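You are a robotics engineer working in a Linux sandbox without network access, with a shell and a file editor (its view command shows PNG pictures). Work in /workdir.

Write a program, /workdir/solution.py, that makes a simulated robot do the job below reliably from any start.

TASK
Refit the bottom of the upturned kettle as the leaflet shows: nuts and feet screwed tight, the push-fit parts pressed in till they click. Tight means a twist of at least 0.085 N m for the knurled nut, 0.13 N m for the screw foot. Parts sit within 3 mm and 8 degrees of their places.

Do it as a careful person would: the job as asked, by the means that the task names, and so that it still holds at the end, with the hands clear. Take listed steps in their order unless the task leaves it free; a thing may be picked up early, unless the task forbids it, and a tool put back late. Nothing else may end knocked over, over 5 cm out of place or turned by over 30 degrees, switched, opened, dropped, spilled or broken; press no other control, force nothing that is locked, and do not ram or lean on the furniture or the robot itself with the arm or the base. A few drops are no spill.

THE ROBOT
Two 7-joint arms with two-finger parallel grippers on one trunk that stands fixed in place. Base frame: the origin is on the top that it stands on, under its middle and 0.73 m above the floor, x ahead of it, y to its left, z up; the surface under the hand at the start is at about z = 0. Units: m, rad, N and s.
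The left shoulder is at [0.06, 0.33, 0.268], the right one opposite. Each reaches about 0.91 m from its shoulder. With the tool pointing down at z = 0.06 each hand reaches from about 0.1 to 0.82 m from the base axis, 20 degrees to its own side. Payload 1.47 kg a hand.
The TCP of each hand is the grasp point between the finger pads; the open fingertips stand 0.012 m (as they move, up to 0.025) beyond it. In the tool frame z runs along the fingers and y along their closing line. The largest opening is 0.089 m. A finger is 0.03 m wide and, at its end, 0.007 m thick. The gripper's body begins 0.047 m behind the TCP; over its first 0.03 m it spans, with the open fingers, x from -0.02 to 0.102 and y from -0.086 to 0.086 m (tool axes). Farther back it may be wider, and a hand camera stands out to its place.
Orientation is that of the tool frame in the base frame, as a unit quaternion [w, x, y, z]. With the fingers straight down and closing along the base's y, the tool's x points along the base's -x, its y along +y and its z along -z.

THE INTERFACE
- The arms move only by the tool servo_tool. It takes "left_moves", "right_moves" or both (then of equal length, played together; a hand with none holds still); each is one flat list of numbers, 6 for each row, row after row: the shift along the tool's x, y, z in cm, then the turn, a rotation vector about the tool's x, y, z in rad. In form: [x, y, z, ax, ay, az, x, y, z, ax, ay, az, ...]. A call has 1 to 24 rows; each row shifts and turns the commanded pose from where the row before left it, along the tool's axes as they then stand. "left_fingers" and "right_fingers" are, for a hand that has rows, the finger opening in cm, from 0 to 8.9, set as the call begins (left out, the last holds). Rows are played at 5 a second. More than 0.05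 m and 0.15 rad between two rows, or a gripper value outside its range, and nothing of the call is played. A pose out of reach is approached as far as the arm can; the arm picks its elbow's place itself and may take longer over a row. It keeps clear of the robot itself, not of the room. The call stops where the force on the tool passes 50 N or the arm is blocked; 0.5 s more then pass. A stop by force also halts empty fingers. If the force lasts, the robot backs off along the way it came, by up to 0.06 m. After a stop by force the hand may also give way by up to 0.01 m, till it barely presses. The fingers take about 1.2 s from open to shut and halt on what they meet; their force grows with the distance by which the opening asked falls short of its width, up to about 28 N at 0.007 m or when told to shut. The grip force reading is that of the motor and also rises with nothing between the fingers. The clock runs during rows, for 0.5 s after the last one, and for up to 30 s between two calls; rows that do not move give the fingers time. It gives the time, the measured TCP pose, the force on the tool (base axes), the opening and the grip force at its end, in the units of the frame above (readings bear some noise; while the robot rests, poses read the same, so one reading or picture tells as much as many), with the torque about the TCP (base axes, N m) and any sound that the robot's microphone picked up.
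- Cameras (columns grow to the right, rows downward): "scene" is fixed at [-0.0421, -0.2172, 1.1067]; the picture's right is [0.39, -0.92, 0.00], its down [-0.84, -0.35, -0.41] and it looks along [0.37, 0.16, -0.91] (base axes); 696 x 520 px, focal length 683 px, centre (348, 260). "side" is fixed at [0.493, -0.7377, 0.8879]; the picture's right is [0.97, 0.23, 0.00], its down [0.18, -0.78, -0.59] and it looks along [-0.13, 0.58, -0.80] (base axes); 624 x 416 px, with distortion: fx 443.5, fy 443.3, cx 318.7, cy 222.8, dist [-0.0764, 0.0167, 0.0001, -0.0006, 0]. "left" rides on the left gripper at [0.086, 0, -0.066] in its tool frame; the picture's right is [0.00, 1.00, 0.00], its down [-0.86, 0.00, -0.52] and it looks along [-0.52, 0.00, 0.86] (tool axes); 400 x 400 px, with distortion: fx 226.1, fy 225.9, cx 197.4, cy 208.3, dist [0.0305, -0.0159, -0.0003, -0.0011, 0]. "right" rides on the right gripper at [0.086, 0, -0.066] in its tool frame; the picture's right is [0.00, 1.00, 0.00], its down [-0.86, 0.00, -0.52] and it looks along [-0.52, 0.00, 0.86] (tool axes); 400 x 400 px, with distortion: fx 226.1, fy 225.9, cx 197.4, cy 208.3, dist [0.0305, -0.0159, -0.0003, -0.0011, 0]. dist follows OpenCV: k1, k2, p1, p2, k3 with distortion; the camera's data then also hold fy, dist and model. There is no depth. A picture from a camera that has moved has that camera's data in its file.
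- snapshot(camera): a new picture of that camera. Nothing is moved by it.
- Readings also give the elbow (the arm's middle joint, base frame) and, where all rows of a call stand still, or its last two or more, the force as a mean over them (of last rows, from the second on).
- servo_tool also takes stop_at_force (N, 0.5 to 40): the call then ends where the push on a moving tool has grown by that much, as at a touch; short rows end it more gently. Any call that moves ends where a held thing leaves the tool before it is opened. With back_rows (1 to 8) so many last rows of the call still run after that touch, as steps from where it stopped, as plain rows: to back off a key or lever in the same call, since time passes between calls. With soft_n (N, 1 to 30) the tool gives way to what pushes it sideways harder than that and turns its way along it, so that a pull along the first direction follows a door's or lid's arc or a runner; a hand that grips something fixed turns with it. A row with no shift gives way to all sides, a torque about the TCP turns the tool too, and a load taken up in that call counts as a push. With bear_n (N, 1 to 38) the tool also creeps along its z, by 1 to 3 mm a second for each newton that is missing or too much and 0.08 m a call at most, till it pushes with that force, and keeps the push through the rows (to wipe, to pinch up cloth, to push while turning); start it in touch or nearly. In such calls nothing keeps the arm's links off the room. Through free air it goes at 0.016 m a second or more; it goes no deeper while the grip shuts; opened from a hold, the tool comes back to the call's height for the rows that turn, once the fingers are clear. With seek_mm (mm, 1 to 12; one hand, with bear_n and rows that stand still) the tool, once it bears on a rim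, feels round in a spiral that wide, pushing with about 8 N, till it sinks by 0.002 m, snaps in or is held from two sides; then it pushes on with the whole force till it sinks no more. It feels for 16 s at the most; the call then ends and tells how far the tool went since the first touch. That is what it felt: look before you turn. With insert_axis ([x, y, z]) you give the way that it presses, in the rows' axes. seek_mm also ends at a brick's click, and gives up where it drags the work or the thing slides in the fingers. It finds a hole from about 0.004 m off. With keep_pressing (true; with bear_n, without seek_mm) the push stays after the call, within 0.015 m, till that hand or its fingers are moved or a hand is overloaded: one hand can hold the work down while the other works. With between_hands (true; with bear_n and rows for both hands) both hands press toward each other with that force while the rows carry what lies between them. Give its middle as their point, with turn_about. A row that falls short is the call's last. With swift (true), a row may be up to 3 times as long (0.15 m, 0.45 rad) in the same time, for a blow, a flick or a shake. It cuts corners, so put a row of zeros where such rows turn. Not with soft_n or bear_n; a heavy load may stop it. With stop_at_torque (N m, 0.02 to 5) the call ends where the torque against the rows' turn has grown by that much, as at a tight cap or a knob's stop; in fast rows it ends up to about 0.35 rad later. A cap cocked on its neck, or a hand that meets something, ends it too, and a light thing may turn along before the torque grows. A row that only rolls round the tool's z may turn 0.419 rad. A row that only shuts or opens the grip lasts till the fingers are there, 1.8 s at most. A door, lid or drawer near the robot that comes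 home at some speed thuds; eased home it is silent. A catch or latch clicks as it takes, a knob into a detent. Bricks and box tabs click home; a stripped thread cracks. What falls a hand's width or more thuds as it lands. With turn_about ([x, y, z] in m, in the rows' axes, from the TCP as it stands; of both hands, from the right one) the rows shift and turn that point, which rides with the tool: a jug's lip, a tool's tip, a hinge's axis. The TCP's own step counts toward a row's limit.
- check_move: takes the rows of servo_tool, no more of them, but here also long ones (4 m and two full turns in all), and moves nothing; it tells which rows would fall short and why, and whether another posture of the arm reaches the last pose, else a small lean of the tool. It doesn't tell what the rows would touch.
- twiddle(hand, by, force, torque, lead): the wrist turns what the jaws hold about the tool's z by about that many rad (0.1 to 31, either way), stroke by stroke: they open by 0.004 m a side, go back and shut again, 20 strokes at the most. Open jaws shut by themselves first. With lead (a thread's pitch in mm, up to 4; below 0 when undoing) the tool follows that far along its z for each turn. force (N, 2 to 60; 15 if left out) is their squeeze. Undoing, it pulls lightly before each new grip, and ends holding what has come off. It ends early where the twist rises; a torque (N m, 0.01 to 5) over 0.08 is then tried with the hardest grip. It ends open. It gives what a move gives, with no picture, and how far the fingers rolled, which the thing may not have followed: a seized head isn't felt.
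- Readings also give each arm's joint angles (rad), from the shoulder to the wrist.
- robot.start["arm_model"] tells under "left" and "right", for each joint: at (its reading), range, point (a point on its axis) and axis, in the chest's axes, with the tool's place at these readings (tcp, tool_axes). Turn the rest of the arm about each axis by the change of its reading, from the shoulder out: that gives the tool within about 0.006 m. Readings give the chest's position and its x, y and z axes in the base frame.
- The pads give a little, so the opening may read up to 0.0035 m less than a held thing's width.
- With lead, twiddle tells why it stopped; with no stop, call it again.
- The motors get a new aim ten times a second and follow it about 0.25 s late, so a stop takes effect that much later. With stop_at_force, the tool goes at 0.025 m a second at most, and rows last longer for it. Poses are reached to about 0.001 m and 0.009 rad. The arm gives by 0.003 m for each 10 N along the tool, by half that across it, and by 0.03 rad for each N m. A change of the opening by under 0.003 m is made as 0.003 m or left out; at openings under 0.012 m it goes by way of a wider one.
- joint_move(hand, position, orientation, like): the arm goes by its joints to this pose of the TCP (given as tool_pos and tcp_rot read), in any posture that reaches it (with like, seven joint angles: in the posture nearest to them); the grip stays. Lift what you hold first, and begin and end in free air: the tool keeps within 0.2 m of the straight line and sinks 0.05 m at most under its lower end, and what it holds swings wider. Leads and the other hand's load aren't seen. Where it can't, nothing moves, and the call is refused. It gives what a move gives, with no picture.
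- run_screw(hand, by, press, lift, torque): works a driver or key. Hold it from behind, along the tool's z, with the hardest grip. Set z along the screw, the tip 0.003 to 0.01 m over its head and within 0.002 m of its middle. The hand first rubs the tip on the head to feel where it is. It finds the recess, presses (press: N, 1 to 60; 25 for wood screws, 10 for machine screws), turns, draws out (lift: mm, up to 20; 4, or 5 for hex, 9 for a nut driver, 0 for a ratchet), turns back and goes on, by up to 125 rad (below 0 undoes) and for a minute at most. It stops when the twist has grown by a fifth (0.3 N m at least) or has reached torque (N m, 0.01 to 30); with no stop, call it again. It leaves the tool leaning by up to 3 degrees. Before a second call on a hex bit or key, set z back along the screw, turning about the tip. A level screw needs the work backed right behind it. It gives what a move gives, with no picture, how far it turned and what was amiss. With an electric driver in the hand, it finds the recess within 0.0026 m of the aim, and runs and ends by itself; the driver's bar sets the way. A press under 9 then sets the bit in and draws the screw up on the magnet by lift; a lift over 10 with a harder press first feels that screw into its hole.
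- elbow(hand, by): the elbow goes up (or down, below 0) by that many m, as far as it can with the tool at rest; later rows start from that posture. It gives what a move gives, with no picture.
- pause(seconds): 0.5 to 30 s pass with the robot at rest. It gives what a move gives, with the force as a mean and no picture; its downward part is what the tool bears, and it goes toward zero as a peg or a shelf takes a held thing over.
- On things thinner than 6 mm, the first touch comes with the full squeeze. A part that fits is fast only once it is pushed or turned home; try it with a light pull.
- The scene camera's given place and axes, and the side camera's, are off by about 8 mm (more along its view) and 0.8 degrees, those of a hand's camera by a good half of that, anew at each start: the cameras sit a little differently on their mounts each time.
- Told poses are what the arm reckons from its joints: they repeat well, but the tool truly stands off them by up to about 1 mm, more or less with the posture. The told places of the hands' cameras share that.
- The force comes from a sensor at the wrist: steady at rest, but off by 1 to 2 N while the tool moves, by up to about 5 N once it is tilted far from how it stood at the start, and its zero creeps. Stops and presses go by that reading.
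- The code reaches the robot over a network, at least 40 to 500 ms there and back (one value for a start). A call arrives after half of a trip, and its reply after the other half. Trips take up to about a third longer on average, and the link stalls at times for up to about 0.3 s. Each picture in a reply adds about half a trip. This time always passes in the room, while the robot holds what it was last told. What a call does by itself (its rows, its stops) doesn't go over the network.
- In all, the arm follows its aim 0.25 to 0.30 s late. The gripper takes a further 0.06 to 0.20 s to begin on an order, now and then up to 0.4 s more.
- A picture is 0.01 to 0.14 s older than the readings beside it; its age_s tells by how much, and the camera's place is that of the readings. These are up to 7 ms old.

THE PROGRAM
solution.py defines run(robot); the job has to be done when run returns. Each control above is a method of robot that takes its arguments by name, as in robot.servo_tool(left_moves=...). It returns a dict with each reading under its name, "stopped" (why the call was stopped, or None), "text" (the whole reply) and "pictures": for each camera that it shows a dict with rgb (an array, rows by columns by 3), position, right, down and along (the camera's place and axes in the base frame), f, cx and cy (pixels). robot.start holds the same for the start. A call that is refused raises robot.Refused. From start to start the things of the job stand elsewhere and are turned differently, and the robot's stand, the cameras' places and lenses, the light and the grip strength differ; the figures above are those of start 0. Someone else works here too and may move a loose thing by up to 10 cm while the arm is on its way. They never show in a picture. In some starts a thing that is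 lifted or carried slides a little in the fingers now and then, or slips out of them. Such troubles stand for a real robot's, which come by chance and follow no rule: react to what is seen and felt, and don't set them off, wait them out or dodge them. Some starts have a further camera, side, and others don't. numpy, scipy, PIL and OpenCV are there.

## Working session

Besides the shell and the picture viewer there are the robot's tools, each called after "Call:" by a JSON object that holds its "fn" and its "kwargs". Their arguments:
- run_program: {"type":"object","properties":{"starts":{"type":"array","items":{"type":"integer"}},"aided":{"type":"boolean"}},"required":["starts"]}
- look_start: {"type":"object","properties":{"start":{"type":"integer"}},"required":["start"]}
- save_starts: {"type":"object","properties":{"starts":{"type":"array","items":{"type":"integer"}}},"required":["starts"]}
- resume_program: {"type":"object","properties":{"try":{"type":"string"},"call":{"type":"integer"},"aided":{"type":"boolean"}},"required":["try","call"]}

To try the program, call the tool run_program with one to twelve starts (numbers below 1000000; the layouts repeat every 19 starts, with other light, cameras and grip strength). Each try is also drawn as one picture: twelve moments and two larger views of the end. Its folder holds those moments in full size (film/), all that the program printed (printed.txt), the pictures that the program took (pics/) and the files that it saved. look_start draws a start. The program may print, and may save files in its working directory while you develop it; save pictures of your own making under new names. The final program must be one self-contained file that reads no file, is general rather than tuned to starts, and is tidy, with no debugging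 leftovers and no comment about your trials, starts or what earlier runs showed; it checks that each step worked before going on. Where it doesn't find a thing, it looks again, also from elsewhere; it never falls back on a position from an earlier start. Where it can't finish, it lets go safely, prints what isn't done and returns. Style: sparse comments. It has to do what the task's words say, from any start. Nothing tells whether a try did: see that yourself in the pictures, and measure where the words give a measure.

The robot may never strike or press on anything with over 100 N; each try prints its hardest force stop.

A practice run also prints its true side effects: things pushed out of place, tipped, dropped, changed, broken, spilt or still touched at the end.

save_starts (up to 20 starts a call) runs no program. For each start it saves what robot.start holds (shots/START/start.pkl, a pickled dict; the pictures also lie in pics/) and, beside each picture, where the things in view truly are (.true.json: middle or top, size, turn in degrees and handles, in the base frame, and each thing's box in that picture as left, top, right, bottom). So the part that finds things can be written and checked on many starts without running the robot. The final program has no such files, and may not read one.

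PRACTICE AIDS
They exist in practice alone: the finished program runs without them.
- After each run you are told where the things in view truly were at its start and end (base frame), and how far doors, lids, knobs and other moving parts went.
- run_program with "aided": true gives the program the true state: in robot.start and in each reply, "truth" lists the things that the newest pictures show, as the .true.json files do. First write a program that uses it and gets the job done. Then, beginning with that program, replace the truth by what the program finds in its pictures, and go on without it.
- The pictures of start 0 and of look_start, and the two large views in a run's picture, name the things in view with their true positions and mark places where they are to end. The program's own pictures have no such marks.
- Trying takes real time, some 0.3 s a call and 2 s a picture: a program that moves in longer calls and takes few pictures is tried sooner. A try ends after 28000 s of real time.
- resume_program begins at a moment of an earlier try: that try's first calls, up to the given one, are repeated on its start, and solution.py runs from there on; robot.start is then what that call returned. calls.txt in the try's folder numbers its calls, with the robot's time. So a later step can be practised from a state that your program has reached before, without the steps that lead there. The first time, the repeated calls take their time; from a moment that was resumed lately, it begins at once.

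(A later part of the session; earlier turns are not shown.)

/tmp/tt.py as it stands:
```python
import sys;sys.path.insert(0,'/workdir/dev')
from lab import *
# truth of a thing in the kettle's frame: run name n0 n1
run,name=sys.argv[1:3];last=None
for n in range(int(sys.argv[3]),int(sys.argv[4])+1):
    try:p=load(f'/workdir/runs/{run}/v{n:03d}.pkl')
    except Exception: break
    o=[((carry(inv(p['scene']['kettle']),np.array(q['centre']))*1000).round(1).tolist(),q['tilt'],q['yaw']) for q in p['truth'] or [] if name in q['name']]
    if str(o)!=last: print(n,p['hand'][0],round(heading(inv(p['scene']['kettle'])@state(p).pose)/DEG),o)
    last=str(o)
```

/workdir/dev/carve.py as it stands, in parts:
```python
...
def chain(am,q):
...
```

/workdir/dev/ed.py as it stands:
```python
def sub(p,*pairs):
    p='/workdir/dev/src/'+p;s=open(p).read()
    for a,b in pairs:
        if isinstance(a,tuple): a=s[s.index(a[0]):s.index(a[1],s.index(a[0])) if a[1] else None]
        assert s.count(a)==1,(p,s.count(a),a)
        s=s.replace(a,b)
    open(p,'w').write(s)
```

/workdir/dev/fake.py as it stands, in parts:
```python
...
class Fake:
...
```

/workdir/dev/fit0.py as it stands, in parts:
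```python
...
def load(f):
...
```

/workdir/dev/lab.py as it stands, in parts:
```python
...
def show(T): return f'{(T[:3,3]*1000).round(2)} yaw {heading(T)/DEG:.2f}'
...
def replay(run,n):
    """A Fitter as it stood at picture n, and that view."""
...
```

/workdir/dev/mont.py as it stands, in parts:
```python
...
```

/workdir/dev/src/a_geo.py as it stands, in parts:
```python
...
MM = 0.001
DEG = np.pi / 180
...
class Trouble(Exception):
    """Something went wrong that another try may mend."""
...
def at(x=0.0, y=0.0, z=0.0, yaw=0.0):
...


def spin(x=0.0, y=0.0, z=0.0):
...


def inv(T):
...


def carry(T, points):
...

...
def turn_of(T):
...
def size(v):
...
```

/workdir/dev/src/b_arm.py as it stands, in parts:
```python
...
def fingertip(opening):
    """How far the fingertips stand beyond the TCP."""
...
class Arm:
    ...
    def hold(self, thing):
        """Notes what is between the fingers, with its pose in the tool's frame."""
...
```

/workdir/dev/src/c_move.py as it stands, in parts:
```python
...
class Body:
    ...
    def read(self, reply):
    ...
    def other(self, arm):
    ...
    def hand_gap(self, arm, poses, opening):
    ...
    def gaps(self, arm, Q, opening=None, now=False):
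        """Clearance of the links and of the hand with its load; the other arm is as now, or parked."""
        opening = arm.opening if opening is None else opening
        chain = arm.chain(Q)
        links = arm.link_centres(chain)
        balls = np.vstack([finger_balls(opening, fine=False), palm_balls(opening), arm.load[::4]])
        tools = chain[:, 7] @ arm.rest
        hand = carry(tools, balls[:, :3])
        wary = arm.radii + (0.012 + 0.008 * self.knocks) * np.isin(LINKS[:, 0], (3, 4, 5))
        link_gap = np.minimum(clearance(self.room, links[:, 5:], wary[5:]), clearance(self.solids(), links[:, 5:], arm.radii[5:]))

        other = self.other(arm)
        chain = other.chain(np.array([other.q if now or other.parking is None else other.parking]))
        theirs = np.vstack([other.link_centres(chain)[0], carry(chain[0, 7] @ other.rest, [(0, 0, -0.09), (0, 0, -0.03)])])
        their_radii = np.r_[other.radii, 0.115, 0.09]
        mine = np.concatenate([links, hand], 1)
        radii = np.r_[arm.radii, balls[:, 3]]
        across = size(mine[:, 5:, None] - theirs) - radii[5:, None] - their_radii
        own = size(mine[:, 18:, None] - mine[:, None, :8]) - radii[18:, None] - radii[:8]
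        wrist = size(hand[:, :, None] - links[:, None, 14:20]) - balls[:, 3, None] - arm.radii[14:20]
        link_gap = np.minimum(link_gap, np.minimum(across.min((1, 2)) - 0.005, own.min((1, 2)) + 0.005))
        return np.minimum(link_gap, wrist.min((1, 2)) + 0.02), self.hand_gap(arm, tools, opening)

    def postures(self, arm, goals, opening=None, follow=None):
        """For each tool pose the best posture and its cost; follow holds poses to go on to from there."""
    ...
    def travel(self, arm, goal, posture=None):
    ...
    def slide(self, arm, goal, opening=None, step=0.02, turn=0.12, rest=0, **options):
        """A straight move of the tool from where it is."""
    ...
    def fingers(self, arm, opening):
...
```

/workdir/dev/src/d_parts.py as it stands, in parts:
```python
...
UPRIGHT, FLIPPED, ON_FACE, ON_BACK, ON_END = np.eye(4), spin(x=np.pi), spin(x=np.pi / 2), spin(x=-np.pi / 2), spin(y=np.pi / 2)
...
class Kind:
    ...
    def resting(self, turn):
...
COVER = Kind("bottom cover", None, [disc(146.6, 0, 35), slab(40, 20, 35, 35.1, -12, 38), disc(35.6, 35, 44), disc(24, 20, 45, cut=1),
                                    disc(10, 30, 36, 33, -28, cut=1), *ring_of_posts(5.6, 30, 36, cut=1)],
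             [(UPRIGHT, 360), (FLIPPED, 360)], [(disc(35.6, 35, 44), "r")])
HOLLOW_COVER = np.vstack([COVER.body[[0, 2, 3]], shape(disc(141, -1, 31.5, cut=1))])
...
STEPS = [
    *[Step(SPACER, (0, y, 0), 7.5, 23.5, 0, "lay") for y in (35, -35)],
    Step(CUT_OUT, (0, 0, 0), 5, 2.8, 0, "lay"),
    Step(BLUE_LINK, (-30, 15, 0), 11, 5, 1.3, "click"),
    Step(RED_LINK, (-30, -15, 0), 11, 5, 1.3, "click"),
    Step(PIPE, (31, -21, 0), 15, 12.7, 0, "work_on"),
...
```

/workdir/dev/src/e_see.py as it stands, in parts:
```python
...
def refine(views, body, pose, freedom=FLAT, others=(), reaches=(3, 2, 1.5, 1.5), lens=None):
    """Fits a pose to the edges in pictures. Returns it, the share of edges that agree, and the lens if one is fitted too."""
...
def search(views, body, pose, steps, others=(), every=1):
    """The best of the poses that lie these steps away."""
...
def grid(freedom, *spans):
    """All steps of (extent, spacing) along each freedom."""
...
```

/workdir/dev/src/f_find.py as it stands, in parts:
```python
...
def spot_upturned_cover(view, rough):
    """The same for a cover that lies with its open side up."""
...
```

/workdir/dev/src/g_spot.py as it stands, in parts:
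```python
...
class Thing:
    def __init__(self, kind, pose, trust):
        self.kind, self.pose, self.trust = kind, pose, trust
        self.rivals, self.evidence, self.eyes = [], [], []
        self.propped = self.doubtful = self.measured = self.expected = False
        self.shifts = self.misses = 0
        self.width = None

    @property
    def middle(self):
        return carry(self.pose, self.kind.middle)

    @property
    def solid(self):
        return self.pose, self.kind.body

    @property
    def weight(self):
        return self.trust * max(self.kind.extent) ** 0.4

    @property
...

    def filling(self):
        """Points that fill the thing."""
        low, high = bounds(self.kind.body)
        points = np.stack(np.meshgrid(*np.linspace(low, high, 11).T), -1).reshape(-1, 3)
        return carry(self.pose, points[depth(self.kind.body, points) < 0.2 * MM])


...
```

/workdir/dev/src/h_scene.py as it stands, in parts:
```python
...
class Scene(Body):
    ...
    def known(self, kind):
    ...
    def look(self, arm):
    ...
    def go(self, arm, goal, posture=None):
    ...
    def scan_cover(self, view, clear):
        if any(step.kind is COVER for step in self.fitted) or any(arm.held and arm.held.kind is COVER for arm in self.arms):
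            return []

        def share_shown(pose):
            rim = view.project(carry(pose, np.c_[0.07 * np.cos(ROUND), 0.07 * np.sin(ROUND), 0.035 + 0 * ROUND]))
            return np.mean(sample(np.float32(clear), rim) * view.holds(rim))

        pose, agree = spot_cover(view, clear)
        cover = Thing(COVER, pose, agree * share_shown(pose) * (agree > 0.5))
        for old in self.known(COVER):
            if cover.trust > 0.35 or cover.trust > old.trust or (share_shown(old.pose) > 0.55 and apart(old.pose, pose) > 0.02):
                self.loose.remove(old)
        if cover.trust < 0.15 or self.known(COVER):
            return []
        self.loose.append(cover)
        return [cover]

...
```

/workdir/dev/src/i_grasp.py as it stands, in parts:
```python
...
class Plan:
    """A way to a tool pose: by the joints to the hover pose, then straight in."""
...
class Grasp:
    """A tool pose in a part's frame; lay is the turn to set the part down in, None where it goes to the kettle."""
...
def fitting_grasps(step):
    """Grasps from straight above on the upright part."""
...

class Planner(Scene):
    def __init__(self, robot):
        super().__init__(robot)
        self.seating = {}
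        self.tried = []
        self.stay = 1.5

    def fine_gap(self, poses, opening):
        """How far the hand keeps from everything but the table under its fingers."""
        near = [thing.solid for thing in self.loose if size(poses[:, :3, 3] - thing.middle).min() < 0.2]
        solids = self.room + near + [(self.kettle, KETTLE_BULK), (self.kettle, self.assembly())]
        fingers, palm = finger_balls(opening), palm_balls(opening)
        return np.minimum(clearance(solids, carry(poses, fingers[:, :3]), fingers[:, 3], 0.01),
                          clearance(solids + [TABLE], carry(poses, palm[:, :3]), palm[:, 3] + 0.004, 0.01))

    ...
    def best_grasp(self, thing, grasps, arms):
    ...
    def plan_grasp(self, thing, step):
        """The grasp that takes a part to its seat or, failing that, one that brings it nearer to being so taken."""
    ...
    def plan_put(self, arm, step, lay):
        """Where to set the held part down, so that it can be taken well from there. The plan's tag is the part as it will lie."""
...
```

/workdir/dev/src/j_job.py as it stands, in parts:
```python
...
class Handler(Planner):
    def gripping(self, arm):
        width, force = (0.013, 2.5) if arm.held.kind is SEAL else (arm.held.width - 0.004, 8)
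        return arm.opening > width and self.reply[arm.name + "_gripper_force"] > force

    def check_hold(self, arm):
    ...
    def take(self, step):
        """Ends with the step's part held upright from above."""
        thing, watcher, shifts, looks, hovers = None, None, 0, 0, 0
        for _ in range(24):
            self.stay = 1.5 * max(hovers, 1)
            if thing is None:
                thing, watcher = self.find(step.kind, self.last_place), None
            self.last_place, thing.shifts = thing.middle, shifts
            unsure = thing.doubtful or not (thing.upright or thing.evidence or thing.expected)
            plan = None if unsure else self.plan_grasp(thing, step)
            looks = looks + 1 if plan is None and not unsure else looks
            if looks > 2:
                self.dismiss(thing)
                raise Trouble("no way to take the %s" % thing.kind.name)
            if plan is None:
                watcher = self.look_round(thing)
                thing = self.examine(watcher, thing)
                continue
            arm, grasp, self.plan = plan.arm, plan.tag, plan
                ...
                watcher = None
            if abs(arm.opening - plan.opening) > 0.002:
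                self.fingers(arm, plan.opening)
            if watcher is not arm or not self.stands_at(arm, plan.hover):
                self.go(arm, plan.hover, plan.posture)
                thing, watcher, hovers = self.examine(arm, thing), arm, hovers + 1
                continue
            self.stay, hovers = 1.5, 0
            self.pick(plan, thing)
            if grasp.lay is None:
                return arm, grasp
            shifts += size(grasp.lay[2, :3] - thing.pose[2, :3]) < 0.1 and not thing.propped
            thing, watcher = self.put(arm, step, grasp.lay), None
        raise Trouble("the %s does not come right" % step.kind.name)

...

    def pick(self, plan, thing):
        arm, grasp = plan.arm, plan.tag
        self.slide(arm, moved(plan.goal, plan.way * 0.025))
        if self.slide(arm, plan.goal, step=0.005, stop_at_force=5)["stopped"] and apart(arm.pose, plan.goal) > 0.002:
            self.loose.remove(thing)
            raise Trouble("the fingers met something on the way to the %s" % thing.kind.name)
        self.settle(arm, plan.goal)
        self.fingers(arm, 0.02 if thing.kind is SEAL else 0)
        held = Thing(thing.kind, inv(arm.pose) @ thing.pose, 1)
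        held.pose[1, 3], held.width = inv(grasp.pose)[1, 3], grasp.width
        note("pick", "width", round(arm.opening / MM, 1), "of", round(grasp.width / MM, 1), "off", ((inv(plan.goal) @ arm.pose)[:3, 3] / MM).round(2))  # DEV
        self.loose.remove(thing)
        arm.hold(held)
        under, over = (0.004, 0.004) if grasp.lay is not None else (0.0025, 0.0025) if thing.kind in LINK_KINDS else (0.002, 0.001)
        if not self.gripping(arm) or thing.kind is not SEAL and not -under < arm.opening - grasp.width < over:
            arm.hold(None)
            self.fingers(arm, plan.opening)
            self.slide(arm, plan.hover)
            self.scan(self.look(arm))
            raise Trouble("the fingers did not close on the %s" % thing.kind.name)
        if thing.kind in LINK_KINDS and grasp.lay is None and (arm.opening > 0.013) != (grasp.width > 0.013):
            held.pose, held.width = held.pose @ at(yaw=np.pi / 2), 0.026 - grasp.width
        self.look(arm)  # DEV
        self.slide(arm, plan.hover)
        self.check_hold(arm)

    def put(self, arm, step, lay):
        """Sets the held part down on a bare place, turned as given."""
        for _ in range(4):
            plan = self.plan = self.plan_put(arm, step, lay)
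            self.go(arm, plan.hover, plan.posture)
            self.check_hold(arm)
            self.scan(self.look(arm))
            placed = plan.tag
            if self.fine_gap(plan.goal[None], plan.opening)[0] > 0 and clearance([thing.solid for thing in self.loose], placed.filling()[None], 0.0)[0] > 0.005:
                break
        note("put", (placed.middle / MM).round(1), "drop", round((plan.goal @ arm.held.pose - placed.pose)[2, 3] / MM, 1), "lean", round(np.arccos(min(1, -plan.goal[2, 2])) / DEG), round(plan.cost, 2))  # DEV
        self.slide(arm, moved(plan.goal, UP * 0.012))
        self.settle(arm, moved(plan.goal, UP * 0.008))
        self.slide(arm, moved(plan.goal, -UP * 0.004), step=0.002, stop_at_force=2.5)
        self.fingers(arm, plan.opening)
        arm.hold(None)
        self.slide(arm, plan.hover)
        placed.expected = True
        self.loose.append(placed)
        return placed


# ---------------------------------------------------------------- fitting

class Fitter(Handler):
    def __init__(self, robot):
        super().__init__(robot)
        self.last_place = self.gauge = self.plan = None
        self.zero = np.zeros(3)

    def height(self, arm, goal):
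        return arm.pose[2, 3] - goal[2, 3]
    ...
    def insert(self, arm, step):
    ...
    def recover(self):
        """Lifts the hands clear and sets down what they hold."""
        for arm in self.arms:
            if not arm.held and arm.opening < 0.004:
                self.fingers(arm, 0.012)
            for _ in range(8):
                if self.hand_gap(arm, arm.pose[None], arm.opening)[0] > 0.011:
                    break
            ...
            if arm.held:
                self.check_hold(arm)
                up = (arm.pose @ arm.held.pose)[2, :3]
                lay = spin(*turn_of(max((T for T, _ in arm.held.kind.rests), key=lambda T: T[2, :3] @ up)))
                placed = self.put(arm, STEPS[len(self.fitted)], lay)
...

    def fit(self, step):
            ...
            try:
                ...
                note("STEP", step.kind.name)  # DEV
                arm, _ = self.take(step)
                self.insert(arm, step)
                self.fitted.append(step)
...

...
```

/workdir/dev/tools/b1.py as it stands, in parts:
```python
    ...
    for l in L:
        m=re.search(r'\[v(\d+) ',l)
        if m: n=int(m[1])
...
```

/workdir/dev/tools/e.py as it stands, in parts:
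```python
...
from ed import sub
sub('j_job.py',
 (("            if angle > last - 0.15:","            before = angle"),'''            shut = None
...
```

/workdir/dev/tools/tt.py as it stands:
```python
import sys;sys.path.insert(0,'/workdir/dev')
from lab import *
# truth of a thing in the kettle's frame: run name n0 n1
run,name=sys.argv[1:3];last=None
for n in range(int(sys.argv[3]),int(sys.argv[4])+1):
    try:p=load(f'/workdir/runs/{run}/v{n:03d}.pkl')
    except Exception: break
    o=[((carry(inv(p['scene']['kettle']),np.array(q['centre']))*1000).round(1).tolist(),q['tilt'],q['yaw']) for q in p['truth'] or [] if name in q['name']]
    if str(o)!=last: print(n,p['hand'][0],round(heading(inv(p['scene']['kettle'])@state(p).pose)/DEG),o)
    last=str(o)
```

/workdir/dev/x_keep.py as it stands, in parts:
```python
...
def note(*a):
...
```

```bash
cd /workdir && python3 - <<'E'
import sys
sys.path.insert(0,'dev')
from ed import sub
sub('h_scene.py',
 ('''        cover = Thing(COVER, pose, agree * share_shown(pose) * (agree > 0.5))
''','''        if self.sought is COVER and 0 < agree <= 0.5:
            pose, agree = max((pose, agree), spot_upturned_cover(view, pose), key=lambda fit: fit[1])
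        cover = Thing(COVER, pose, agree * share_shown(pose) * (agree > 0.5))
        cover.expected = True
'''))
sub('i_grasp.py',
 ('''class Planner(Scene):''','''def wall_grasps():
    """Grasps on the wall of the upturned cover; near a screw hole they keep clear of its notch."""
    for hole, aside, half in itertools.product((60, 180, 300), (-28, -14, 0, 14, 28), (-90, 90)):
        yield Grasp(at(yaw=(hole + aside) * DEG) @ at(0.0713, 0, 0.02 - fingertip(0.004), half * DEG), 0.004, lay=UPRIGHT)


class Planner(Scene):'''),
 ('''        near = [thing.solid for thing in self.loose if size(poses[:, :3, 3] - thing.middle).min() < 0.2]
''','''        near = [thing.solid for thing in self.loose if size(poses[:, :3, 3] - thing.middle).min() < 0.2 and not thing.open_above]
'''),
 ('''        plan = None
        if not thing.propped:''','''        if thing.open_above:
            return self.best_grasp(thing, wall_grasps(), self.arms)
        plan = None
        if not thing.propped:'''))
sub('g_spot.py',
 ('''    def filling(self):''','''    @property
    def open_above(self):
        return self.kind is COVER and self.pose[2, 2] < -0.9

    def filling(self):'''))
sub('c_move.py',
 ('''carry(chain[0, 7] @ other.rest, [(0, 0, -0.09), (0, 0, -0.03)])])
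        their_radii = np.r_[other.radii, 0.115, 0.09]
''','''carry(chain[0, 7] @ other.rest, [(0, 0, -0.09), (0, 0, -0.03), *other.load[:, :3]])])
        their_radii = np.r_[other.radii, 0.115, 0.09, other.load[:, 3] + 0.01]
'''))
sub('j_job.py',
 ('else (arm.held.width - 0.004, 8)','else (max(arm.held.width - 0.004, MM), 8)'),
 ('''            self.pick(plan, thing)
            if grasp.lay is None:
                return arm, grasp
''','''            self.close_on(plan, thing)
            self.slide(arm, plan.hover)
            self.check_hold(arm)
            if grasp.lay is None:
                return arm
            if thing.open_above:
                arm = self.hand_over(arm, step)
'''),
 ('def pick(self, plan, thing):','def close_on(self, plan, thing):'),
 ('''        self.look(arm)  # DEV
        self.slide(arm, plan.hover)
        self.check_hold(arm)
''','''        self.look(arm)  # DEV

    def hand_over(self, giver, step):
        """Turns the upturned cover towards the other hand, which takes it by its boss."""
        taker, grasp, back, opening = self.other(giver), next(fitting_grasps(step)), at(z=-0.07), 0.052
        choices = self.random.uniform((0.25, -0.2, 0.3, -0.5, 0, 0), (0.5, 0.2, 0.45, 0.5, 2 * np.pi, 2 * np.pi), (200, 6))
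        places = np.array([at(*choice[:4]) @ spin(x=giver.side * np.pi / 2) @ at(yaw=choice[4]) for choice in choices])
        gives, takes = places @ inv(giver.held.pose), places @ np.array([at(yaw=yaw) for yaw in choices[:, 5]]) @ grasp.pose
        giving, costs = self.postures(giver, gives, follow=[gives @ back])
        taking, more = self.postures(taker, takes @ back, opening, [takes])
        room = np.minimum(*[self.hand_gap(arm, poses @ back, opening) for arm, poses in ((giver, gives), (taker, takes))])
        costs += more - 100 * np.minimum(room, self.hand_gap(giver, gives, opening))
        best = costs.argmin()
        if not np.isfinite(costs[best]):
            raise Trouble("no room to turn the cover over")
        note("hand over", choices[best].round(2), round(costs[best], 2), giving[best].round(2), taking[best].round(2))  # DEV
        self.fingers(taker, opening)
        self.go(giver, gives[best], giving[best])
        self.check_hold(giver)
        self.travel(taker, takes[best] @ back, taking[best])
        views, body = [self.look(taker)], HOLLOW_COVER[:3]
        free = np.vstack([np.eye(6)[:3], np.c_[np.zeros((2, 3)), places[best, :3, :2].T]])
        pose, agree, _ = refine(views, body, search(views, body, places[best], grid(free, *[(0.008, 0.002)] * 3), every=2), free)
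        note("shown", ((inv(places[best]) @ pose)[:3, 3] / MM).round(1), (turn_of(inv(places[best]) @ pose) / DEG).round(1), round(agree, 2))  # DEV
        cover = Thing(COVER, pose if agree > 0.45 else places[best], 1)
        goal = cover.pose @ inv(places[best]) @ takes[best]
        self.loose.append(cover)
        self.close_on(Plan(0, taker, goal, goal @ back, None, opening, grasp), cover)
        self.fingers(giver, 0.016)
        giver.hold(None)
        for arm in giver, taker:
            self.slide(arm, arm.pose @ back)
        self.check_hold(taker)
        return taker
'''),
 ('''                arm, _ = self.take(step)
''','''                arm = self.take(step)
'''),
 ('up = (arm.pose @ arm.held.pose)[2, :3]\n','up = (arm.pose @ arm.held.pose)[2, :3] - 0.3 * arm.held.pose[2, :3]\n'))
E
cat dev/fake.py | head -80; cat dev/res.py
```

```text
"""Kinematic stand-in for the robot: checks the planning without the simulator."""
import pickle,numpy as np,sys,time
from scipy.spatial.transform import Rotation
class Fake:
    class Refused(Exception): pass
    def __init__(s,S,start):
        s.S=S;s.start=pickle.load(open(f'/workdir/shots/{start}/start.pkl','rb'));s.st=dict(s.start);s.arms={h:S['Arm'](h,s.start) for h in('left','right')};s.n=0
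    def put(s,h,q):
        T=s.arms[h].tool(np.array([q]))[0];x,y,z,w=Rotation.from_matrix(T[:3,:3]).as_quat()
        s.st.update({h+'_joint angles':list(q),h+'_tool_pos':list(T[:3,3]),h+'_tcp_rot':[w,x,y,z]});s.st['time_s']+=2;s.n+=1;return dict(s.st)
    def joint_move(s,hand,position,orientation,like): return s.put(hand,like)
    def pause(s,seconds): return dict(s.st)
    def snapshot(s,camera):
        p=dict(s.start['pictures'][camera]);a=s.arms[camera];D=a.tool(np.array([s.st[camera+'_joint angles']]))[0]@np.linalg.inv(a.tool(np.array([s.start[camera+'_joint angles']]))[0])
        p['position']=D[:3,:3]@p['position']+D[:3,3]
        for k in('right','down','along'):p[k]=D[:3,:3]@p[k]
        return {'pictures':{camera:p}}
    def twiddle(s,**k): return dict(s.st)
    def servo_tool(s,**k):
        for h in('left','right'):
            if h+'_moves' in k:
                a=s.arms[h];q=np.array([s.st[h+'_joint angles']]);T=a.tool(q)[0]
                for r in np.reshape(k[h+'_moves'],(-1,6)): T=T@s.S['frame'](r[:3]/100,r[3:]);q=a.solve(T[None],q)[0]
                s.put(h,q[0])
                if h+'_fingers' in k: s.st[h+'_gripper_width']=k[h+'_fingers']/100
        return dict(s.st)
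if __name__=='__main__':
    import os;os.makedirs('/tmp/fake',exist_ok=True);os.chdir('/tmp/fake')
    S={};exec(open('/workdir/solution.py').read(),S);f=Fake(S,0);t=time.time();S['run'](f);print(f.n,'moves',time.time()-t)
"""res.py RUN n 'body of work(self)' : builds solution.py to resume from picture n of a run."""
import sys,pickle,base64,zlib,glob,re
run,n,body=sys.argv[1],int(sys.argv[2]),sys.argv[3]
p=pickle.load(open(f'/workdir/runs/{run}/v{n:03d}.pkl','rb'))
blob=base64.b64encode(zlib.compress(pickle.dumps((p['scene'],p['hand'],p['state'],pickle.load(open(f'/workdir/runs/{run}/model.pkl','rb')))))).decode()
src=''.join(open(f).read() for f in sorted(glob.glob('/workdir/dev/src/*.py')))+open('/workdir/dev/x_keep.py').read()
src+=f'''
import base64
SC, HAND, STATE, MODEL = pickle.loads(zlib.decompress(base64.b64decode("{blob}")))
KN = {{k.name: k for k in KINDS + [COVER]}}
_run = run
def run(robot):
    class R:
        Refused = robot.Refused
        start = {{**STATE, **robot.start, 'arm_model': MODEL}}
        def __getattr__(self, name): return getattr(robot, name)
    _run(R())
def work(self):
    b, sc = self, SC
    b.kettle, b.leaflet, b.walls, b.room, b.bare = sc['kettle'], sc['leaflet'], sc['walls'], sc['room'], sc['bare']
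    b.fitted = STEPS[:sc['fitted']]; b.loose = [Thing(KN[k], T, t) for k, T, t in sc['loose']]
    for a, q in zip(b.arms, sc['parking']): a.lens = sc['lens'][a.name]; a.parking = q
    arm = b.arms[HAND == 'right']; step = STEPS[min(sc['fitted'], 17)]
    if sc['held']: t = Thing(KN[sc['held'][0]], sc['held'][1], 1); t.width = sc['held'][2]; arm.hold(t)
    self.look(self.other(arm)); self.look(arm)
'''+''.join('    '+l+'\n' for l in body.split('\n'))+'Fitter.work = work\n'
open('/workdir/solution.py','w').write(src);compile(src,'s','exec')
print([l for l in open(f'/workdir/runs/{run}/log.txt') if f'[v{n:03d}' in l])
```

```bash
cd /workdir && cat > /tmp/c3.py <<'E'
import sys;sys.path.insert(0,'/workdir/dev')
from lab import *
import lab,re
from fake import Fake
for run in sys.argv[1:]:
    L=open(f'/workdir/runs/{run}/log.txt').read()
    n=int(re.search(r'\[v(\d+)',L[L.index('STEP bottom cover'):]).group(1))-1
    b,v=replay(run,n)
    f=Fake(vars(lab),0);f.st=dict(b.robot.start);f.st['stopped']=None;f.arms={a.name:a for a in b.arms}
    for h in('left','right'): f.st[h+'_gripper_force']=20
    b.robot=f
    c=b.known(COVER)[0];c.pose=at(*c.pose[:2,3],0,1)@COVER.resting(FLIPPED)
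    step=STEPS[12];t=time.time()
    plan=b.plan_grasp(c,step)
    def close_on(plan,thing):
        arm=plan.arm;b.slide(arm,plan.goal);h=Thing(thing.kind,inv(arm.pose)@thing.pose,1);h.width=plan.tag.width;b.fingers(arm,h.width);b.loose.remove(thing);arm.hold(h)
    b.close_on=close_on
    print(run,plan.arm.name,round(plan.cost,2),round(time.time()-t,1))
    b.fingers(plan.arm,plan.opening);b.go(plan.arm,plan.hover,plan.posture);close_on(plan,c);b.slide(plan.arm,plan.hover)
    n0=f.n
    try:
        a=b.hand_over(plan.arm,step);print('  moves',f.n-n0,round(time.time()-t,1))
        p=b.plan_put(a,step,UPRIGHT);b.go(a,p.hover,p.posture);print('  put',show(p.tag.pose),round(p.cost,1),f.n-n0,round(time.time()-t,1))
    except Trouble as e: print('  TROUBLE',e)
E
V=1 python3 /tmp/c3.py 040_start89 040_start84 040_start76 040_start83 040_start92 040_start93
```

```text
040_start89 right 0.49 0.4
hand over [ 0.48  0.04  0.38 -0.46  0.64  3.29] -5.03 [ 0.23  0.22  0.    2.12 -1.05 -1.1   0.02] [ 0.15  0.58 -0.4   1.47  1.44  2.25 -1.33]
shown [6.4 7.2 6.3] [ 0.4 -0.5  0. ] 0.18
  moves 11 13.2
  put [380. 360.   0.] yaw 0.00 4.1 15 21.2
040_start84 left 0.54 0.4
hand over [ 0.34  0.2   0.44 -0.42  1.98  4.52] -5.05 [ 0.12 -0.17 -0.4   2.03  1.27  2.21  0.01] [ 0.89 -0.43  0.    2.78 -0.37 -0.82  0.04]
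shown [-3.5 11.9  0.4] [ 0.7 -0.3  0. ] 0.24
  moves 10 10.5
  put [ 320. -320.    0.] yaw 120.00 5.1 13 15.6
040_start76 right 0.5 0.3
hand over [ 0.41 -0.18  0.37 -0.31  5.37  5.56] -4.97 [ 0.27 -0.87 -0.4   2.74  1.39  1.17  2.16] [ 0.32  0.19  0.    1.98  1.57  1.57 -0.67]
shown [-1.5 10.9  2.3] [-0.2 -0.5 -0. ] 0.1
  moves 9 11.4
  put [400. 320.   0.] yaw -90.00 1.7 11 15.6
040_start83 right 0.5 0.3
hand over [ 0.4  -0.17  0.39  0.25  0.89  3.74] -5.03 [-0.34 -0.1   0.    2.41  1.15  1.99 -0.22] [ 0.43 -0.03  0.    2.56 -0.99 -1.2   1.99]
shown [ 1.8 10.3  5.5] [ 0.2 -0.9 -0. ] 0.11
  moves 10 16.1
  put [420. 340.   0.] yaw 60.00 6.6 13 24.8
040_start92 right 0.62 0.4
hand over [ 0.45  0.01  0.38 -0.36  2.4   5.17] -5.1 [ 0.83 -0.   -0.4   2.65 -0.85 -1.23  0.18] [-0.12  0.27  0.    1.85  1.31  1.97  2.25]
shown [-8.8  3.4  9.7] [ 0.6  0.2 -0. ] 0.16
  moves 9 11.9
  put [440. 360.   0.] yaw 60.00 4.4 13 15.8
040_start93 right 0.49 0.3
hand over [ 0.45 -0.12  0.44  0.47  4.47  5.48] -5.02 [-0.19  0.03  0.    2.04  1.21  2.15 -2.38] [-0.03 -0.25  0.35  2.59 -0.92 -1.1   1.18]
shown [-8.5 -0.1  7.6] [ 0.4 -0.6  0. ] 0.16
  moves 10 12.1
  put [400. 300.   0.] yaw 0.00 1.3 13 19.7
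```

```bash
cd /workdir && python3 dev/res.py 040_start89 112 'self.fit(step)'
```

```text
[' 1453.3 1004 [v112 right real 1689 cpu 163]\n']
```

Call:
{"fn": "resume_program", "kwargs": {"try": "040_start89", "call": 1004, "aided": true}}

```text
start 89: the program ran to its end; ended at 1595 s after 98 calls; force stops 0; side effects: none; picture: runs/052_start89/film.png
truly, at the start (base frame, m): thermal cut-out middle [0.43, 0.288, 0.007], turned -137.0 degrees; kettle control middle [0.533, 0.172, 0.015], turned 103.0 degrees; ceramic spacer middle [0.671, -0.12, 0.007], turned -24.0 degrees; ceramic spacer middle [0.167, 0.035, 0.007], turned -172.0 degrees; steam pipe middle [0.16, 0.094, 0.013], turned -103.0 degrees; coupler seal middle [0.307, -0.163, 0.006], turned 180.0 degrees; bottom cover middle [0.539, -0.401, 0.022], turned 53.0 degrees; knurled nut middle [0.547, 0.038, 0.006], turned 89.0 degrees; knurled nut middle [0.493, 0.098, 0.006], turned 47.0 degrees; red link middle [0.442, 0.173, 0.006], turned -68.0 degrees; blue link middle [0.253, 0.221, 0.006], turned 128.0 degrees; pilot light middle [0.646, -0.057, 0.006], turned 71.0 degrees; switch arm middle [0.359, -0.233, 0.005], turned -24.0 degrees; switch paddle middle [0.462, 0.051, 0.006], turned 1.0 degrees; screw foot middle [0.125, -0.174, 0.007], turned 177.0 degrees; screw foot middle [0.185, -0.294, 0.007], turned 85.0 degrees
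truly, at the end (base frame, m): thermal cut-out middle [0.455, -0.068, 0.161], turned 178.0 degrees; kettle control middle [0.455, -0.069, 0.182], turned 90.0 degrees; coupler seal middle [0.455, -0.069, 0.177], turned 99.0 degrees; bottom cover middle [0.456, -0.069, 0.177], turned -90.0 degrees; knurled nut middle [0.49, -0.068, 0.177], turned 6.0 degrees; red link middle [0.44, -0.038, 0.166], turned 91.0 degrees; blue link middle [0.47, -0.038, 0.166], turned -89.0 degrees; pilot light middle [0.476, -0.099, 0.166], turned -126.0 degrees; switch arm middle [0.456, -0.132, 0.167], turned -90.0 degrees; switch paddle middle [0.462, 0.051, 0.006], turned 1.0 degrees; screw foot middle [0.125, -0.174, 0.007], turned 177.0 degrees; screw foot middle [0.185, -0.294, 0.007], turned 85.0 degrees; screw foot middle [0.243, -0.119, 0.007], turned -9.0 degrees; vent cap middle [0.363, 0.037, 0.007], turned 82.0 degrees
Not done: screw foot, screw foot, screw foot, switch paddle, vent cap
sim 1595 real 1322 cpu 15 seeks 0
```

```bash
cd /workdir && grep -v "scan\|SURVEY" runs/052_start89/log.txt | cut -c1-170; awk '$2>=18 && $2<=60' runs/052_start89/calls_dev.txt | sed 's/  */ /g' | cut -c1-150
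```

```text
 1454.5    2 [v001 left real 1192 cpu 2]
 1455.9    4 [v002 right real 1193 cpu 2]
 1457.3    5 STEP bottom cover
 1466.1    9 [v003 left real 1199 cpu 3]
 1473.0   13 [v004 left real 1203 cpu 3]
 1479.2   17 [v005 left real 1206 cpu 3]
 1485.9   20 [v006 left real 1210 cpu 4]
 1491.9   24 [v007 right real 1214 cpu 4]
 1491.9   24 plan bottom cover right cost 0.46 0.0 lean 0 [0. 0. 1.] [ 573.9 -413.4   22. ] [ 0.  0. -1.]
 1496.2   28 [v008 right real 1217 cpu 5]
 1496.2   28 plan bottom cover right cost 0.4 0.0 lean 0 [0. 0. 1.] [ 573.4 -413.1   22. ] [ 0.  0. -1.]
 1501.1   31 pick width 5.5 of 4.0 off [ 0.05  0.27 -0.29]
 1502.2   33 [v009 right real 1221 cpu 5]
 1503.6   34 hand over [ 0.34 -0.01  0.41 -0.49  3.97  5.51] -5.07 [ 0.38 -0.6   0.    2.71 -1.02 -0.85 -0.94] [-0.06  0.06  0.    2.04  1.27  2.04 -2.1 ]
 1520.2   42 [v010 left real 1242 cpu 10]
 1520.2   42 shown [ 1.5 -1.  -0.1] [-0.2 -0.5 -0. ] 0.8
 1527.0   47 pick width 34.8 of 35.6 off [-0.43 -0.02 -0.53]
 1528.0   49 [v011 left real 1249 cpu 10]
 1546.6   58 [v012 left real 1270 cpu 12]
 1546.6   58 put [460. 360.  22.] drop 0.0 lean 0 1.24
 1556.0   65 plan bottom cover left cost 2.33 0.65 lean 0 final [460. 360.  22.] [0. 0. 1.]
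 1560.3   69 [v013 left real 1282 cpu 13]
 1560.3   69 kettle [455.16 -68.5 ] -89.69 0.75
 1566.3   73 [v014 left real 1286 cpu 13]
 1566.3   73 plan bottom cover left cost 2.4 0.65 lean 0 final [457.9 361.2  22. ] [0. 0. 1.]
 1571.4   76 pick width 34.8 of 35.6 off [ 0.65  0.05 -0.05]
 1572.5   78 [v015 left real 1291 cpu 14]
 1578.8   83 [v016 left real 1298 cpu 14]
 1578.8   83 in hand [ 0.91 -0.1  -0.  ] [-0.   0.3 -0. ] 0.67
 1583.4   86 over [ 0.29  0.05 17.8 ]
 1585.7   87 down [ 0.49  0.25 -0.2 ] limit 7.0
 1587.4   89 laid [ 0.39  0.05 -0.2 ] 0
 1592.7   95 [v017 left real 1321 cpu 14]
 1592.7   95 kettle [455.45 -68.62] -90.09 0.78
 1484.8 18 joint l p [165.8 32.4 199.7] w 36.9 g 0.0 F [-0.2 -0.8 -0.3] M [ 0.13 0. -0.02] {} | None | None
 1485.9 19 pause l p [165.9 32.5 199.7] w 36.9 g 0.0 F [ 0.1 -1. 0. ] M [ 0.16 0.03 -0.03] {'seconds': 0.5} | None | None
 1488.6 21 joint l p [285.3 330.5 584.7] w 36.9 g 0.1 F [-0.3 -1.1 -0.3] M [ 0.18 -0.02 -0.01] {} | None | None
 1490.8 22 joint r p [ 570.4 -360.5 199.2] w 12.0 g 0.0 F [-0.4 0.2 -1.1] M [-0.03 -0.08 0.01] {} | None | None
 1491.9 23 pause r p [ 570.8 -360.5 200. ] w 12.0 g 0.0 F [-0.3 0.1 -0.8] M [-0.02 -0.07 0. ] {'seconds': 0.5} | None | None
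 1493.7 25 servo r p [ 570.8 -360.5 199.9] w 16.0 g 0.1 F [-0.4 0.1 -0.8] M [-0.02 -0.08 0. ] {'right_moves': 1, 'right_fingers': 1.6} | None | None
 1495.1 26 joint r p [ 635.7 -378.7 98.7] w 16.0 g 0.1 F [-0.4 0.3 -0.8] M [-0.07 -0.11 0. ] {} | None | None
 1496.2 27 pause r p [ 635.8 -378.8 98.9] w 16.0 g 0.2 F [-0.2 0.1 -0.7] M [-0.03 -0.07 0. ] {'seconds': 0.5} | None | None
 1498.0 29 servo r p [ 635.3 -377.7 73. ] w 16.0 g 0.1 F [-0.2 0.2 -0.5] M [-0.05 -0.08 0. ] {'right_moves': 2} | None | None
 1499.7 30 servo r p [ 635.5 -377.6 48.8] w 16.0 g 0.1 F [-0.3 0.1 -0.5] M [-0.03 -0.09 0. ] {'stop_at_force': 5, 'right_moves': 5} | None | None
 1501.1 31 servo r p [ 635.5 -377.5 48.8] w 5.5 g 27.3 F [-0.4 0.3 -0.4] M [-0.01 -0.1 -0.01] {'right_moves': 1, 'right_fingers': 0.0} | None | None
 1502.2 32 pause r p [ 635.5 -377.5 48.8] w 5.5 g 27.2 F [-0.3 0.4 -0.5] M [-0.02 -0.09 -0.01] {'seconds': 0.5} | None | None
 1503.6 34 servo r p [ 635.1 -377.6 98.1] w 5.5 g 27.0 F [-0.3 0.1 -1.5] M [ 0. -0.14 0. ] {'right_moves': 3} | None | None
 1509.2 35 servo l p [286.3 330.2 585. ] w 51.7 g 0.1 F [-0.5 -1.1 0. ] M [ 0.18 -0.05 -0.01] {'left_moves': 1, 'left_fingers': 5.2} | None | None
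 1511.5 36 joint r p [ 303.6 -138.6 324. ] w 5.5 g 27.7 F [-0.4 0.3 -1.3] M [ 0.03 -0.09 0. ] {} | None | None
 1513.7 37 joint r p [462.9 -81.1 415.8] w 5.5 g 27.2 F [-0.6 -0.8 0.4] M [0.03 0.07 0.04] {} | None | None
 1515.2 38 joint r p [426.5 -34.4 464.5] w 5.5 g 27.5 F [-0.6 -1.1 0.8] M [-0.09 0.15 0.05] {} | None | None
 1516.8 39 joint r p [325.9 -6.7 481.8] w 5.5 g 26.8 F [-0.4 -1.6 1.1] M [-0.25 0.11 0.04] {} | None | None
 1519.1 40 joint l p [401.8 106.8 411.3] w 51.7 g 0.1 F [ 0. -0.8 0.1] M [ 0.03 0.01 -0.06] {} | None | None
 1520.2 41 pause l p [401.5 106.7 411.8] w 51.7 g 0.1 F [ 0.1 -0.7 0.2] M [ 0.04 0.01 -0.07] {'seconds': 0.5} | None | None
 1521.6 43 servo l p [379.6 67.6 411.1] w 51.7 g 0.0 F [-0.2 -0.8 -0.3] M [-0.02 0.04 -0.05] {'left_moves': 3} | None | None
 1523.5 44 servo l p [367.6 45.7 412.2] w 51.7 g 0.0 F [ 0. -1. -0.2] M [-0.02 0.04 -0.09] {'stop_at_force': 5, 'left_moves': 6} | None | None
 1524.5 45 servo l p [367. 44.9 412. ] w 51.7 g 0.0 F [-0.2 -1. -0.4] M [-0.04 0.05 -0.07] {'left_moves': 2} | None | None
 1525.5 46 servo l p [367.3 45.9 411.5] w 51.7 g 0.1 F [-0.2 -1.2 -0.1] M [-0.01 0.03 -0.1 ] {'left_moves': 2} | None | None
 1527.0 47 servo l p [367.5 46. 411.2] w 34.8 g 27.9 F [-0.1 -1.7 -0.3] M [-0.03 0.06 -0.01] {'left_moves': 1, 'left_fingers': 0.0} | None | None
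 1528.0 48 pause l p [367.5 46. 411.3] w 34.8 g 27.9 F [-0.2 -1.6 -0.2] M [-0.03 0.06 0.02] {'seconds': 0.5} | None | None
 1529.2 50 servo r p [325.8 -6.7 481.6] w 16.0 g 0.1 F [-0.5 -1.7 1.8] M [-0.22 0.08 0.03] {'right_moves': 1, 'right_fingers': 1.6} | None | None
 1530.7 51 servo r p [292.2 -68.4 481.3] w 16.0 g 0.0 F [-0.6 -1.6 1.7] M [-0.21 0.08 0.01] {'right_moves': 4} | None | None
 1532.1 52 servo l p [400.9 107.7 410.6] w 34.8 g 27.7 F [-0.4 -1.2 -0.2] M [ 0. 0.01 -0.05] {'left_moves': 4} | None | None
 1536.5 53 joint r p [ 487.4 -303.7 500.3] w 16.0 g 0.0 F [ 0.2 -0.7 2.3] M [0.07 0.31 0.08] {} | None | None
 1539.5 54 joint r p [ 286.2 -330.5 585.6] w 16.0 g 0.0 F [-0.2 -0.9 -0.2] M [ 0.11 -0.07 0.01] {} | None | None
 1541.5 55 joint l p [400.8 106.9 510. ] w 34.8 g 28.3 F [ 0.1 -0.9 -1.3] M [-0.02 0.04 -0.11] {} | None | None
 1545.5 56 joint l p [459.7 359.5 111.2] w 34.8 g 28.0 F [-0.5 -0.6 -0.8] M [ 0.09 -0.05 0. ] {} | None | None
 1546.6 57 pause l p [459.6 359.4 111.3] w 34.8 g 27.7 F [-0.4 -0.8 -0.5] M [ 0.13 -0.04 0. ] {'seconds': 0.5} | None | None
 1548.8 59 servo l p [459.4 360.4 75.1] w 34.8 g 27.4 F [-0.8 -1. -1.2] M [ 0.15 -0.09 0. ] {'left_moves': 2} | None | None
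 1549.9 60 servo l p [459.5 360.5 69.2] w 34.8 g 28.2 F [-0.4 -1. -0.6] M [ 0.16 -0.03 -0.01] {'left_moves': 2} | None | None
```

```bash
cd /workdir && python3 - <<'E'
import sys
sys.path.insert(0,'dev')
from ed import sub
sub('i_grasp.py',('0.02 - fingertip(0.004), half * DEG), 0.004,','0.02 - fingertip(0.005), half * DEG), 0.005,'))
E
python3 dev/res.py 041_start101 134 'self.push_seal(arm, step)'
```

```text
[' 1704.4 1052 [v134 right real 1700 cpu 190]\n']
```

Call:
{"fn": "resume_program", "kwargs": {"try": "041_start101", "call": 1052, "aided": true}}

```text
start 101: the program ran to its end; ended at 2038 s after 248 calls; force stops 0; side effects: none; picture: runs/053_start101/film.png
truly, at the start (base frame, m): thermal cut-out middle [0.192, 0.22, 0.007], turned -143.0 degrees; kettle control middle [0.528, 0.249, 0.015], turned 102.0 degrees; ceramic spacer middle [0.272, -0.109, 0.007], turned 6.0 degrees; ceramic spacer middle [0.51, 0.11, 0.007], turned 155.0 degrees; steam pipe middle [0.448, 0.221, 0.013], turned 33.0 degrees; coupler seal middle [0.347, -0.137, 0.006], turned 173.0 degrees; bottom cover middle [0.472, -0.375, 0.022], turned -154.0 degrees; knurled nut middle [0.472, 0.134, 0.006], turned -18.0 degrees; knurled nut middle [0.283, 0.174, 0.006], turned 18.0 degrees; red link middle [0.503, 0.348, 0.006], turned -15.0 degrees; blue link middle [0.321, -0.047, 0.006], turned -103.0 degrees; pilot light middle [0.213, 0.058, 0.006], turned 21.0 degrees; switch arm middle [0.576, 0.15, 0.005], turned -82.0 degrees; switch paddle middle [0.22, -0.197, 0.006], turned -80.0 degrees; screw foot middle [0.261, -0.265, 0.007], turned 20.0 degrees; screw foot middle [0.296, -0.165, 0.007], turned 150.0 degrees
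truly, at the end (base frame, m): 
Not done: coupler seal, switch arm, bottom cover, screw foot, screw foot, screw foot, switch paddle, vent cap
sim 2038 real 447 cpu 13 seeks 0
```

```bash
cd /workdir && grep -v "scan\|SURVEY\|kettle\| work " runs/053_start101/log.txt | cut -c1-120; python3 /tmp/tt.py 053_start101 seal 1 40; echo; grep -v "scan\|SURVEY\|kettle" runs/051_start101/log.txt | cut -c1-120
```

```text
 1706.0    2 [v001 left real 1 cpu 0]
 1707.5    4 [v002 right real 3 cpu 0]
 1712.1    9 [v003 right real 6 cpu 1]
 1712.1    9 seal lean 22 0.75
 1718.7   14 [v004 right real 11 cpu 2]
 1734.6   25 gripped 30.7 [ 0.   0.1 -0.1] [-0.12  0.   -0.05]
 1737.1   26 levelled [0.19 0.05 0.65] 30.7 [ 0.  -0.5  1. ] [-0.18 -0.05 -0.03]
 1753.7   40 [v005 right real 63 cpu 2]
 1753.7   40 seal lean 27 0.63
 1761.2   45 [v006 right real 69 cpu 3]
 1775.7   55 gripped 24.3 [1.3 1.3 2.4] [-0.15 -0.14  0.02]
 1778.7   56 levelled [-0.75 -0.85  0.05] 24.0 [0.2 1.6 1.6] [-0.12 -0.01 -0.03]
 1781.8   58 STOPPED stopped in row 4 (right hand): the held thing left the tool; the commanded pose is now the measured
 1802.8   74 [v007 right real 136 cpu 4]
 1802.8   74 seal lean 32 0.64
 1811.5   79 [v008 right real 142 cpu 5]
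 1825.0   88 gripped 30.7 [-1.8 -0.6  0.2] [-0.18  0.09 -0.05]
 1828.3   89 levelled [ 0.23 -0.98  1.15] 30.7 [-2.2 -0.9  3.2] [-0.08 -0.11 -0.02]
 1848.0  106 [v009 right real 201 cpu 5]
 1854.4  110 top [ 0.26  0.48 16.84]
 1854.4  110 top pressed 16.84 [-0.4 -0.4  0.8] 13.6
 1861.0  115 flat 15.0
 1869.6  122 top [-0.14  0.98 15.04]
 1873.1  125 top pressed 13.34 [ 1.9  0.1 11.7] 21.6
 1881.7  133 [v010 right real 244 cpu 6]
 1881.7  133 seal lean 27 0.59
 1893.5  138 [v011 right real 253 cpu 8]
 1910.2  150 gripped 22.1 [-1.4  0.5 -0.2] [-0.14  0.03 -0.04]
 1913.1  151 levelled [-0.14 -0.19 -0.15] 22.1 [ 0.2  0.  -0.1] [-0.16 -0.07 -0.02]
 1935.6  170 [v012 right real 322 cpu 8]
 1935.6  170 seal lean 28 0.61
 1942.8  175 [v013 right real 328 cpu 9]
 1955.7  184 gripped 22.4 [0.  0.1 0.1] [-0.17 -0.02 -0.06]
 1958.7  185 levelled [-0.05 -0.14  0.25] 22.4 [-0.1  0.1 -0.1] [-0.16 -0.1  -0.01]
 1971.6  197 [v014 right real 360 cpu 10]
 1971.6  197 seal lean 22 0.51
 1979.6  202 [v015 right real 367 cpu 12]
 1990.5  209 gripped 21.6 [-0.5 -0.6 -0.2] [-0.21 -0.04 -0.06]
 1993.1  210 levelled [-0.14  0.43 -0.55] 21.6 [ 0.  -0.1 -0.1] [-0.18 -0.06 -0.02]
 2006.1  222 [v016 right real 403 cpu 13]
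 2013.0  226 top [ 0.08  0.17 14.29]
 2013.0  226 top pressed 14.29 [-0.4 -0.3  0.9] 13.6
 2013.0  226 flat 14.3
 2021.9  233 top [0.28 0.07 8.49]
 2029.7  241 top pressed -0.41 [-2.7 -1.5 25.3] 27.2
1 l 177 []

 1706.0    2 [v001 left real 1 cpu 1]
 1707.5    4 [v002 right real 2 cpu 1]
 1712.2    9 [v003 right real 6 cpu 1]
 1712.2    9 seal lean 21 0.74
 1719.3   14 [v004 right real 12 cpu 3]
 1733.3   23 gripped 30.7 [-0.6  0.5  5. ] [-0.02 -0.01 -0.03]
 1734.5   25 [v005 right real 36 cpu 3]
 1737.4   26 levelled [-0.38 -1.24 -3.03] 30.7 [-1.9 -1.   1.2] [-0.2  -0.13  0.02]
 1738.6   28 [v006 right real 47 cpu 3]
 1739.8   29 work 5 [-0.28 -1.04 -3.03] [-2.5 -1.9  3.2]
 1743.4   32 work 7 [ 0.02 -1.04 -4.13] [-2.7 -1.   6.2]
 1753.0   40 [v007 right real 70 cpu 3]
 1753.0   40 seal lean 8 0.77
 1760.2   44 top [ 0.17 -0.14 21.54]
 1760.2   44 top pressed 21.54 [ 0.2 -0.4  0.1] 13.6
 1762.1   46 work 4 [ 0.07 -0.24 21.14] [-0.8  0.1  4. ]
 1764.7   48 work 5 [-0.53  0.06 19.54] [-2.6  0.1  4.6]
 1767.3   50 work 6 [ 0.37 -0.14 18.84] [ 0.1 -0.6  5.5]
 1768.9   51 work 7 [ 0.37 -0.34 18.04] [-1.4 -0.2  5.6]
 1771.4   53 work 8 [ 0.37 -0.34 17.04] [-0.2 -0.9  7.2]
 1773.9   55 flat 15.8
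 1783.5   63 top [-0.33  0.86 15.94]
 1794.2   73 top pressed -0.36 [-5.3 -3.7 27.8] 25.9
 1797.8   76 STOPPED stopped in row 1 (right hand): the held thing left the tool; the commanded pose is now the measured
 1800.2   79 [v008 right real 163 cpu 5]
```

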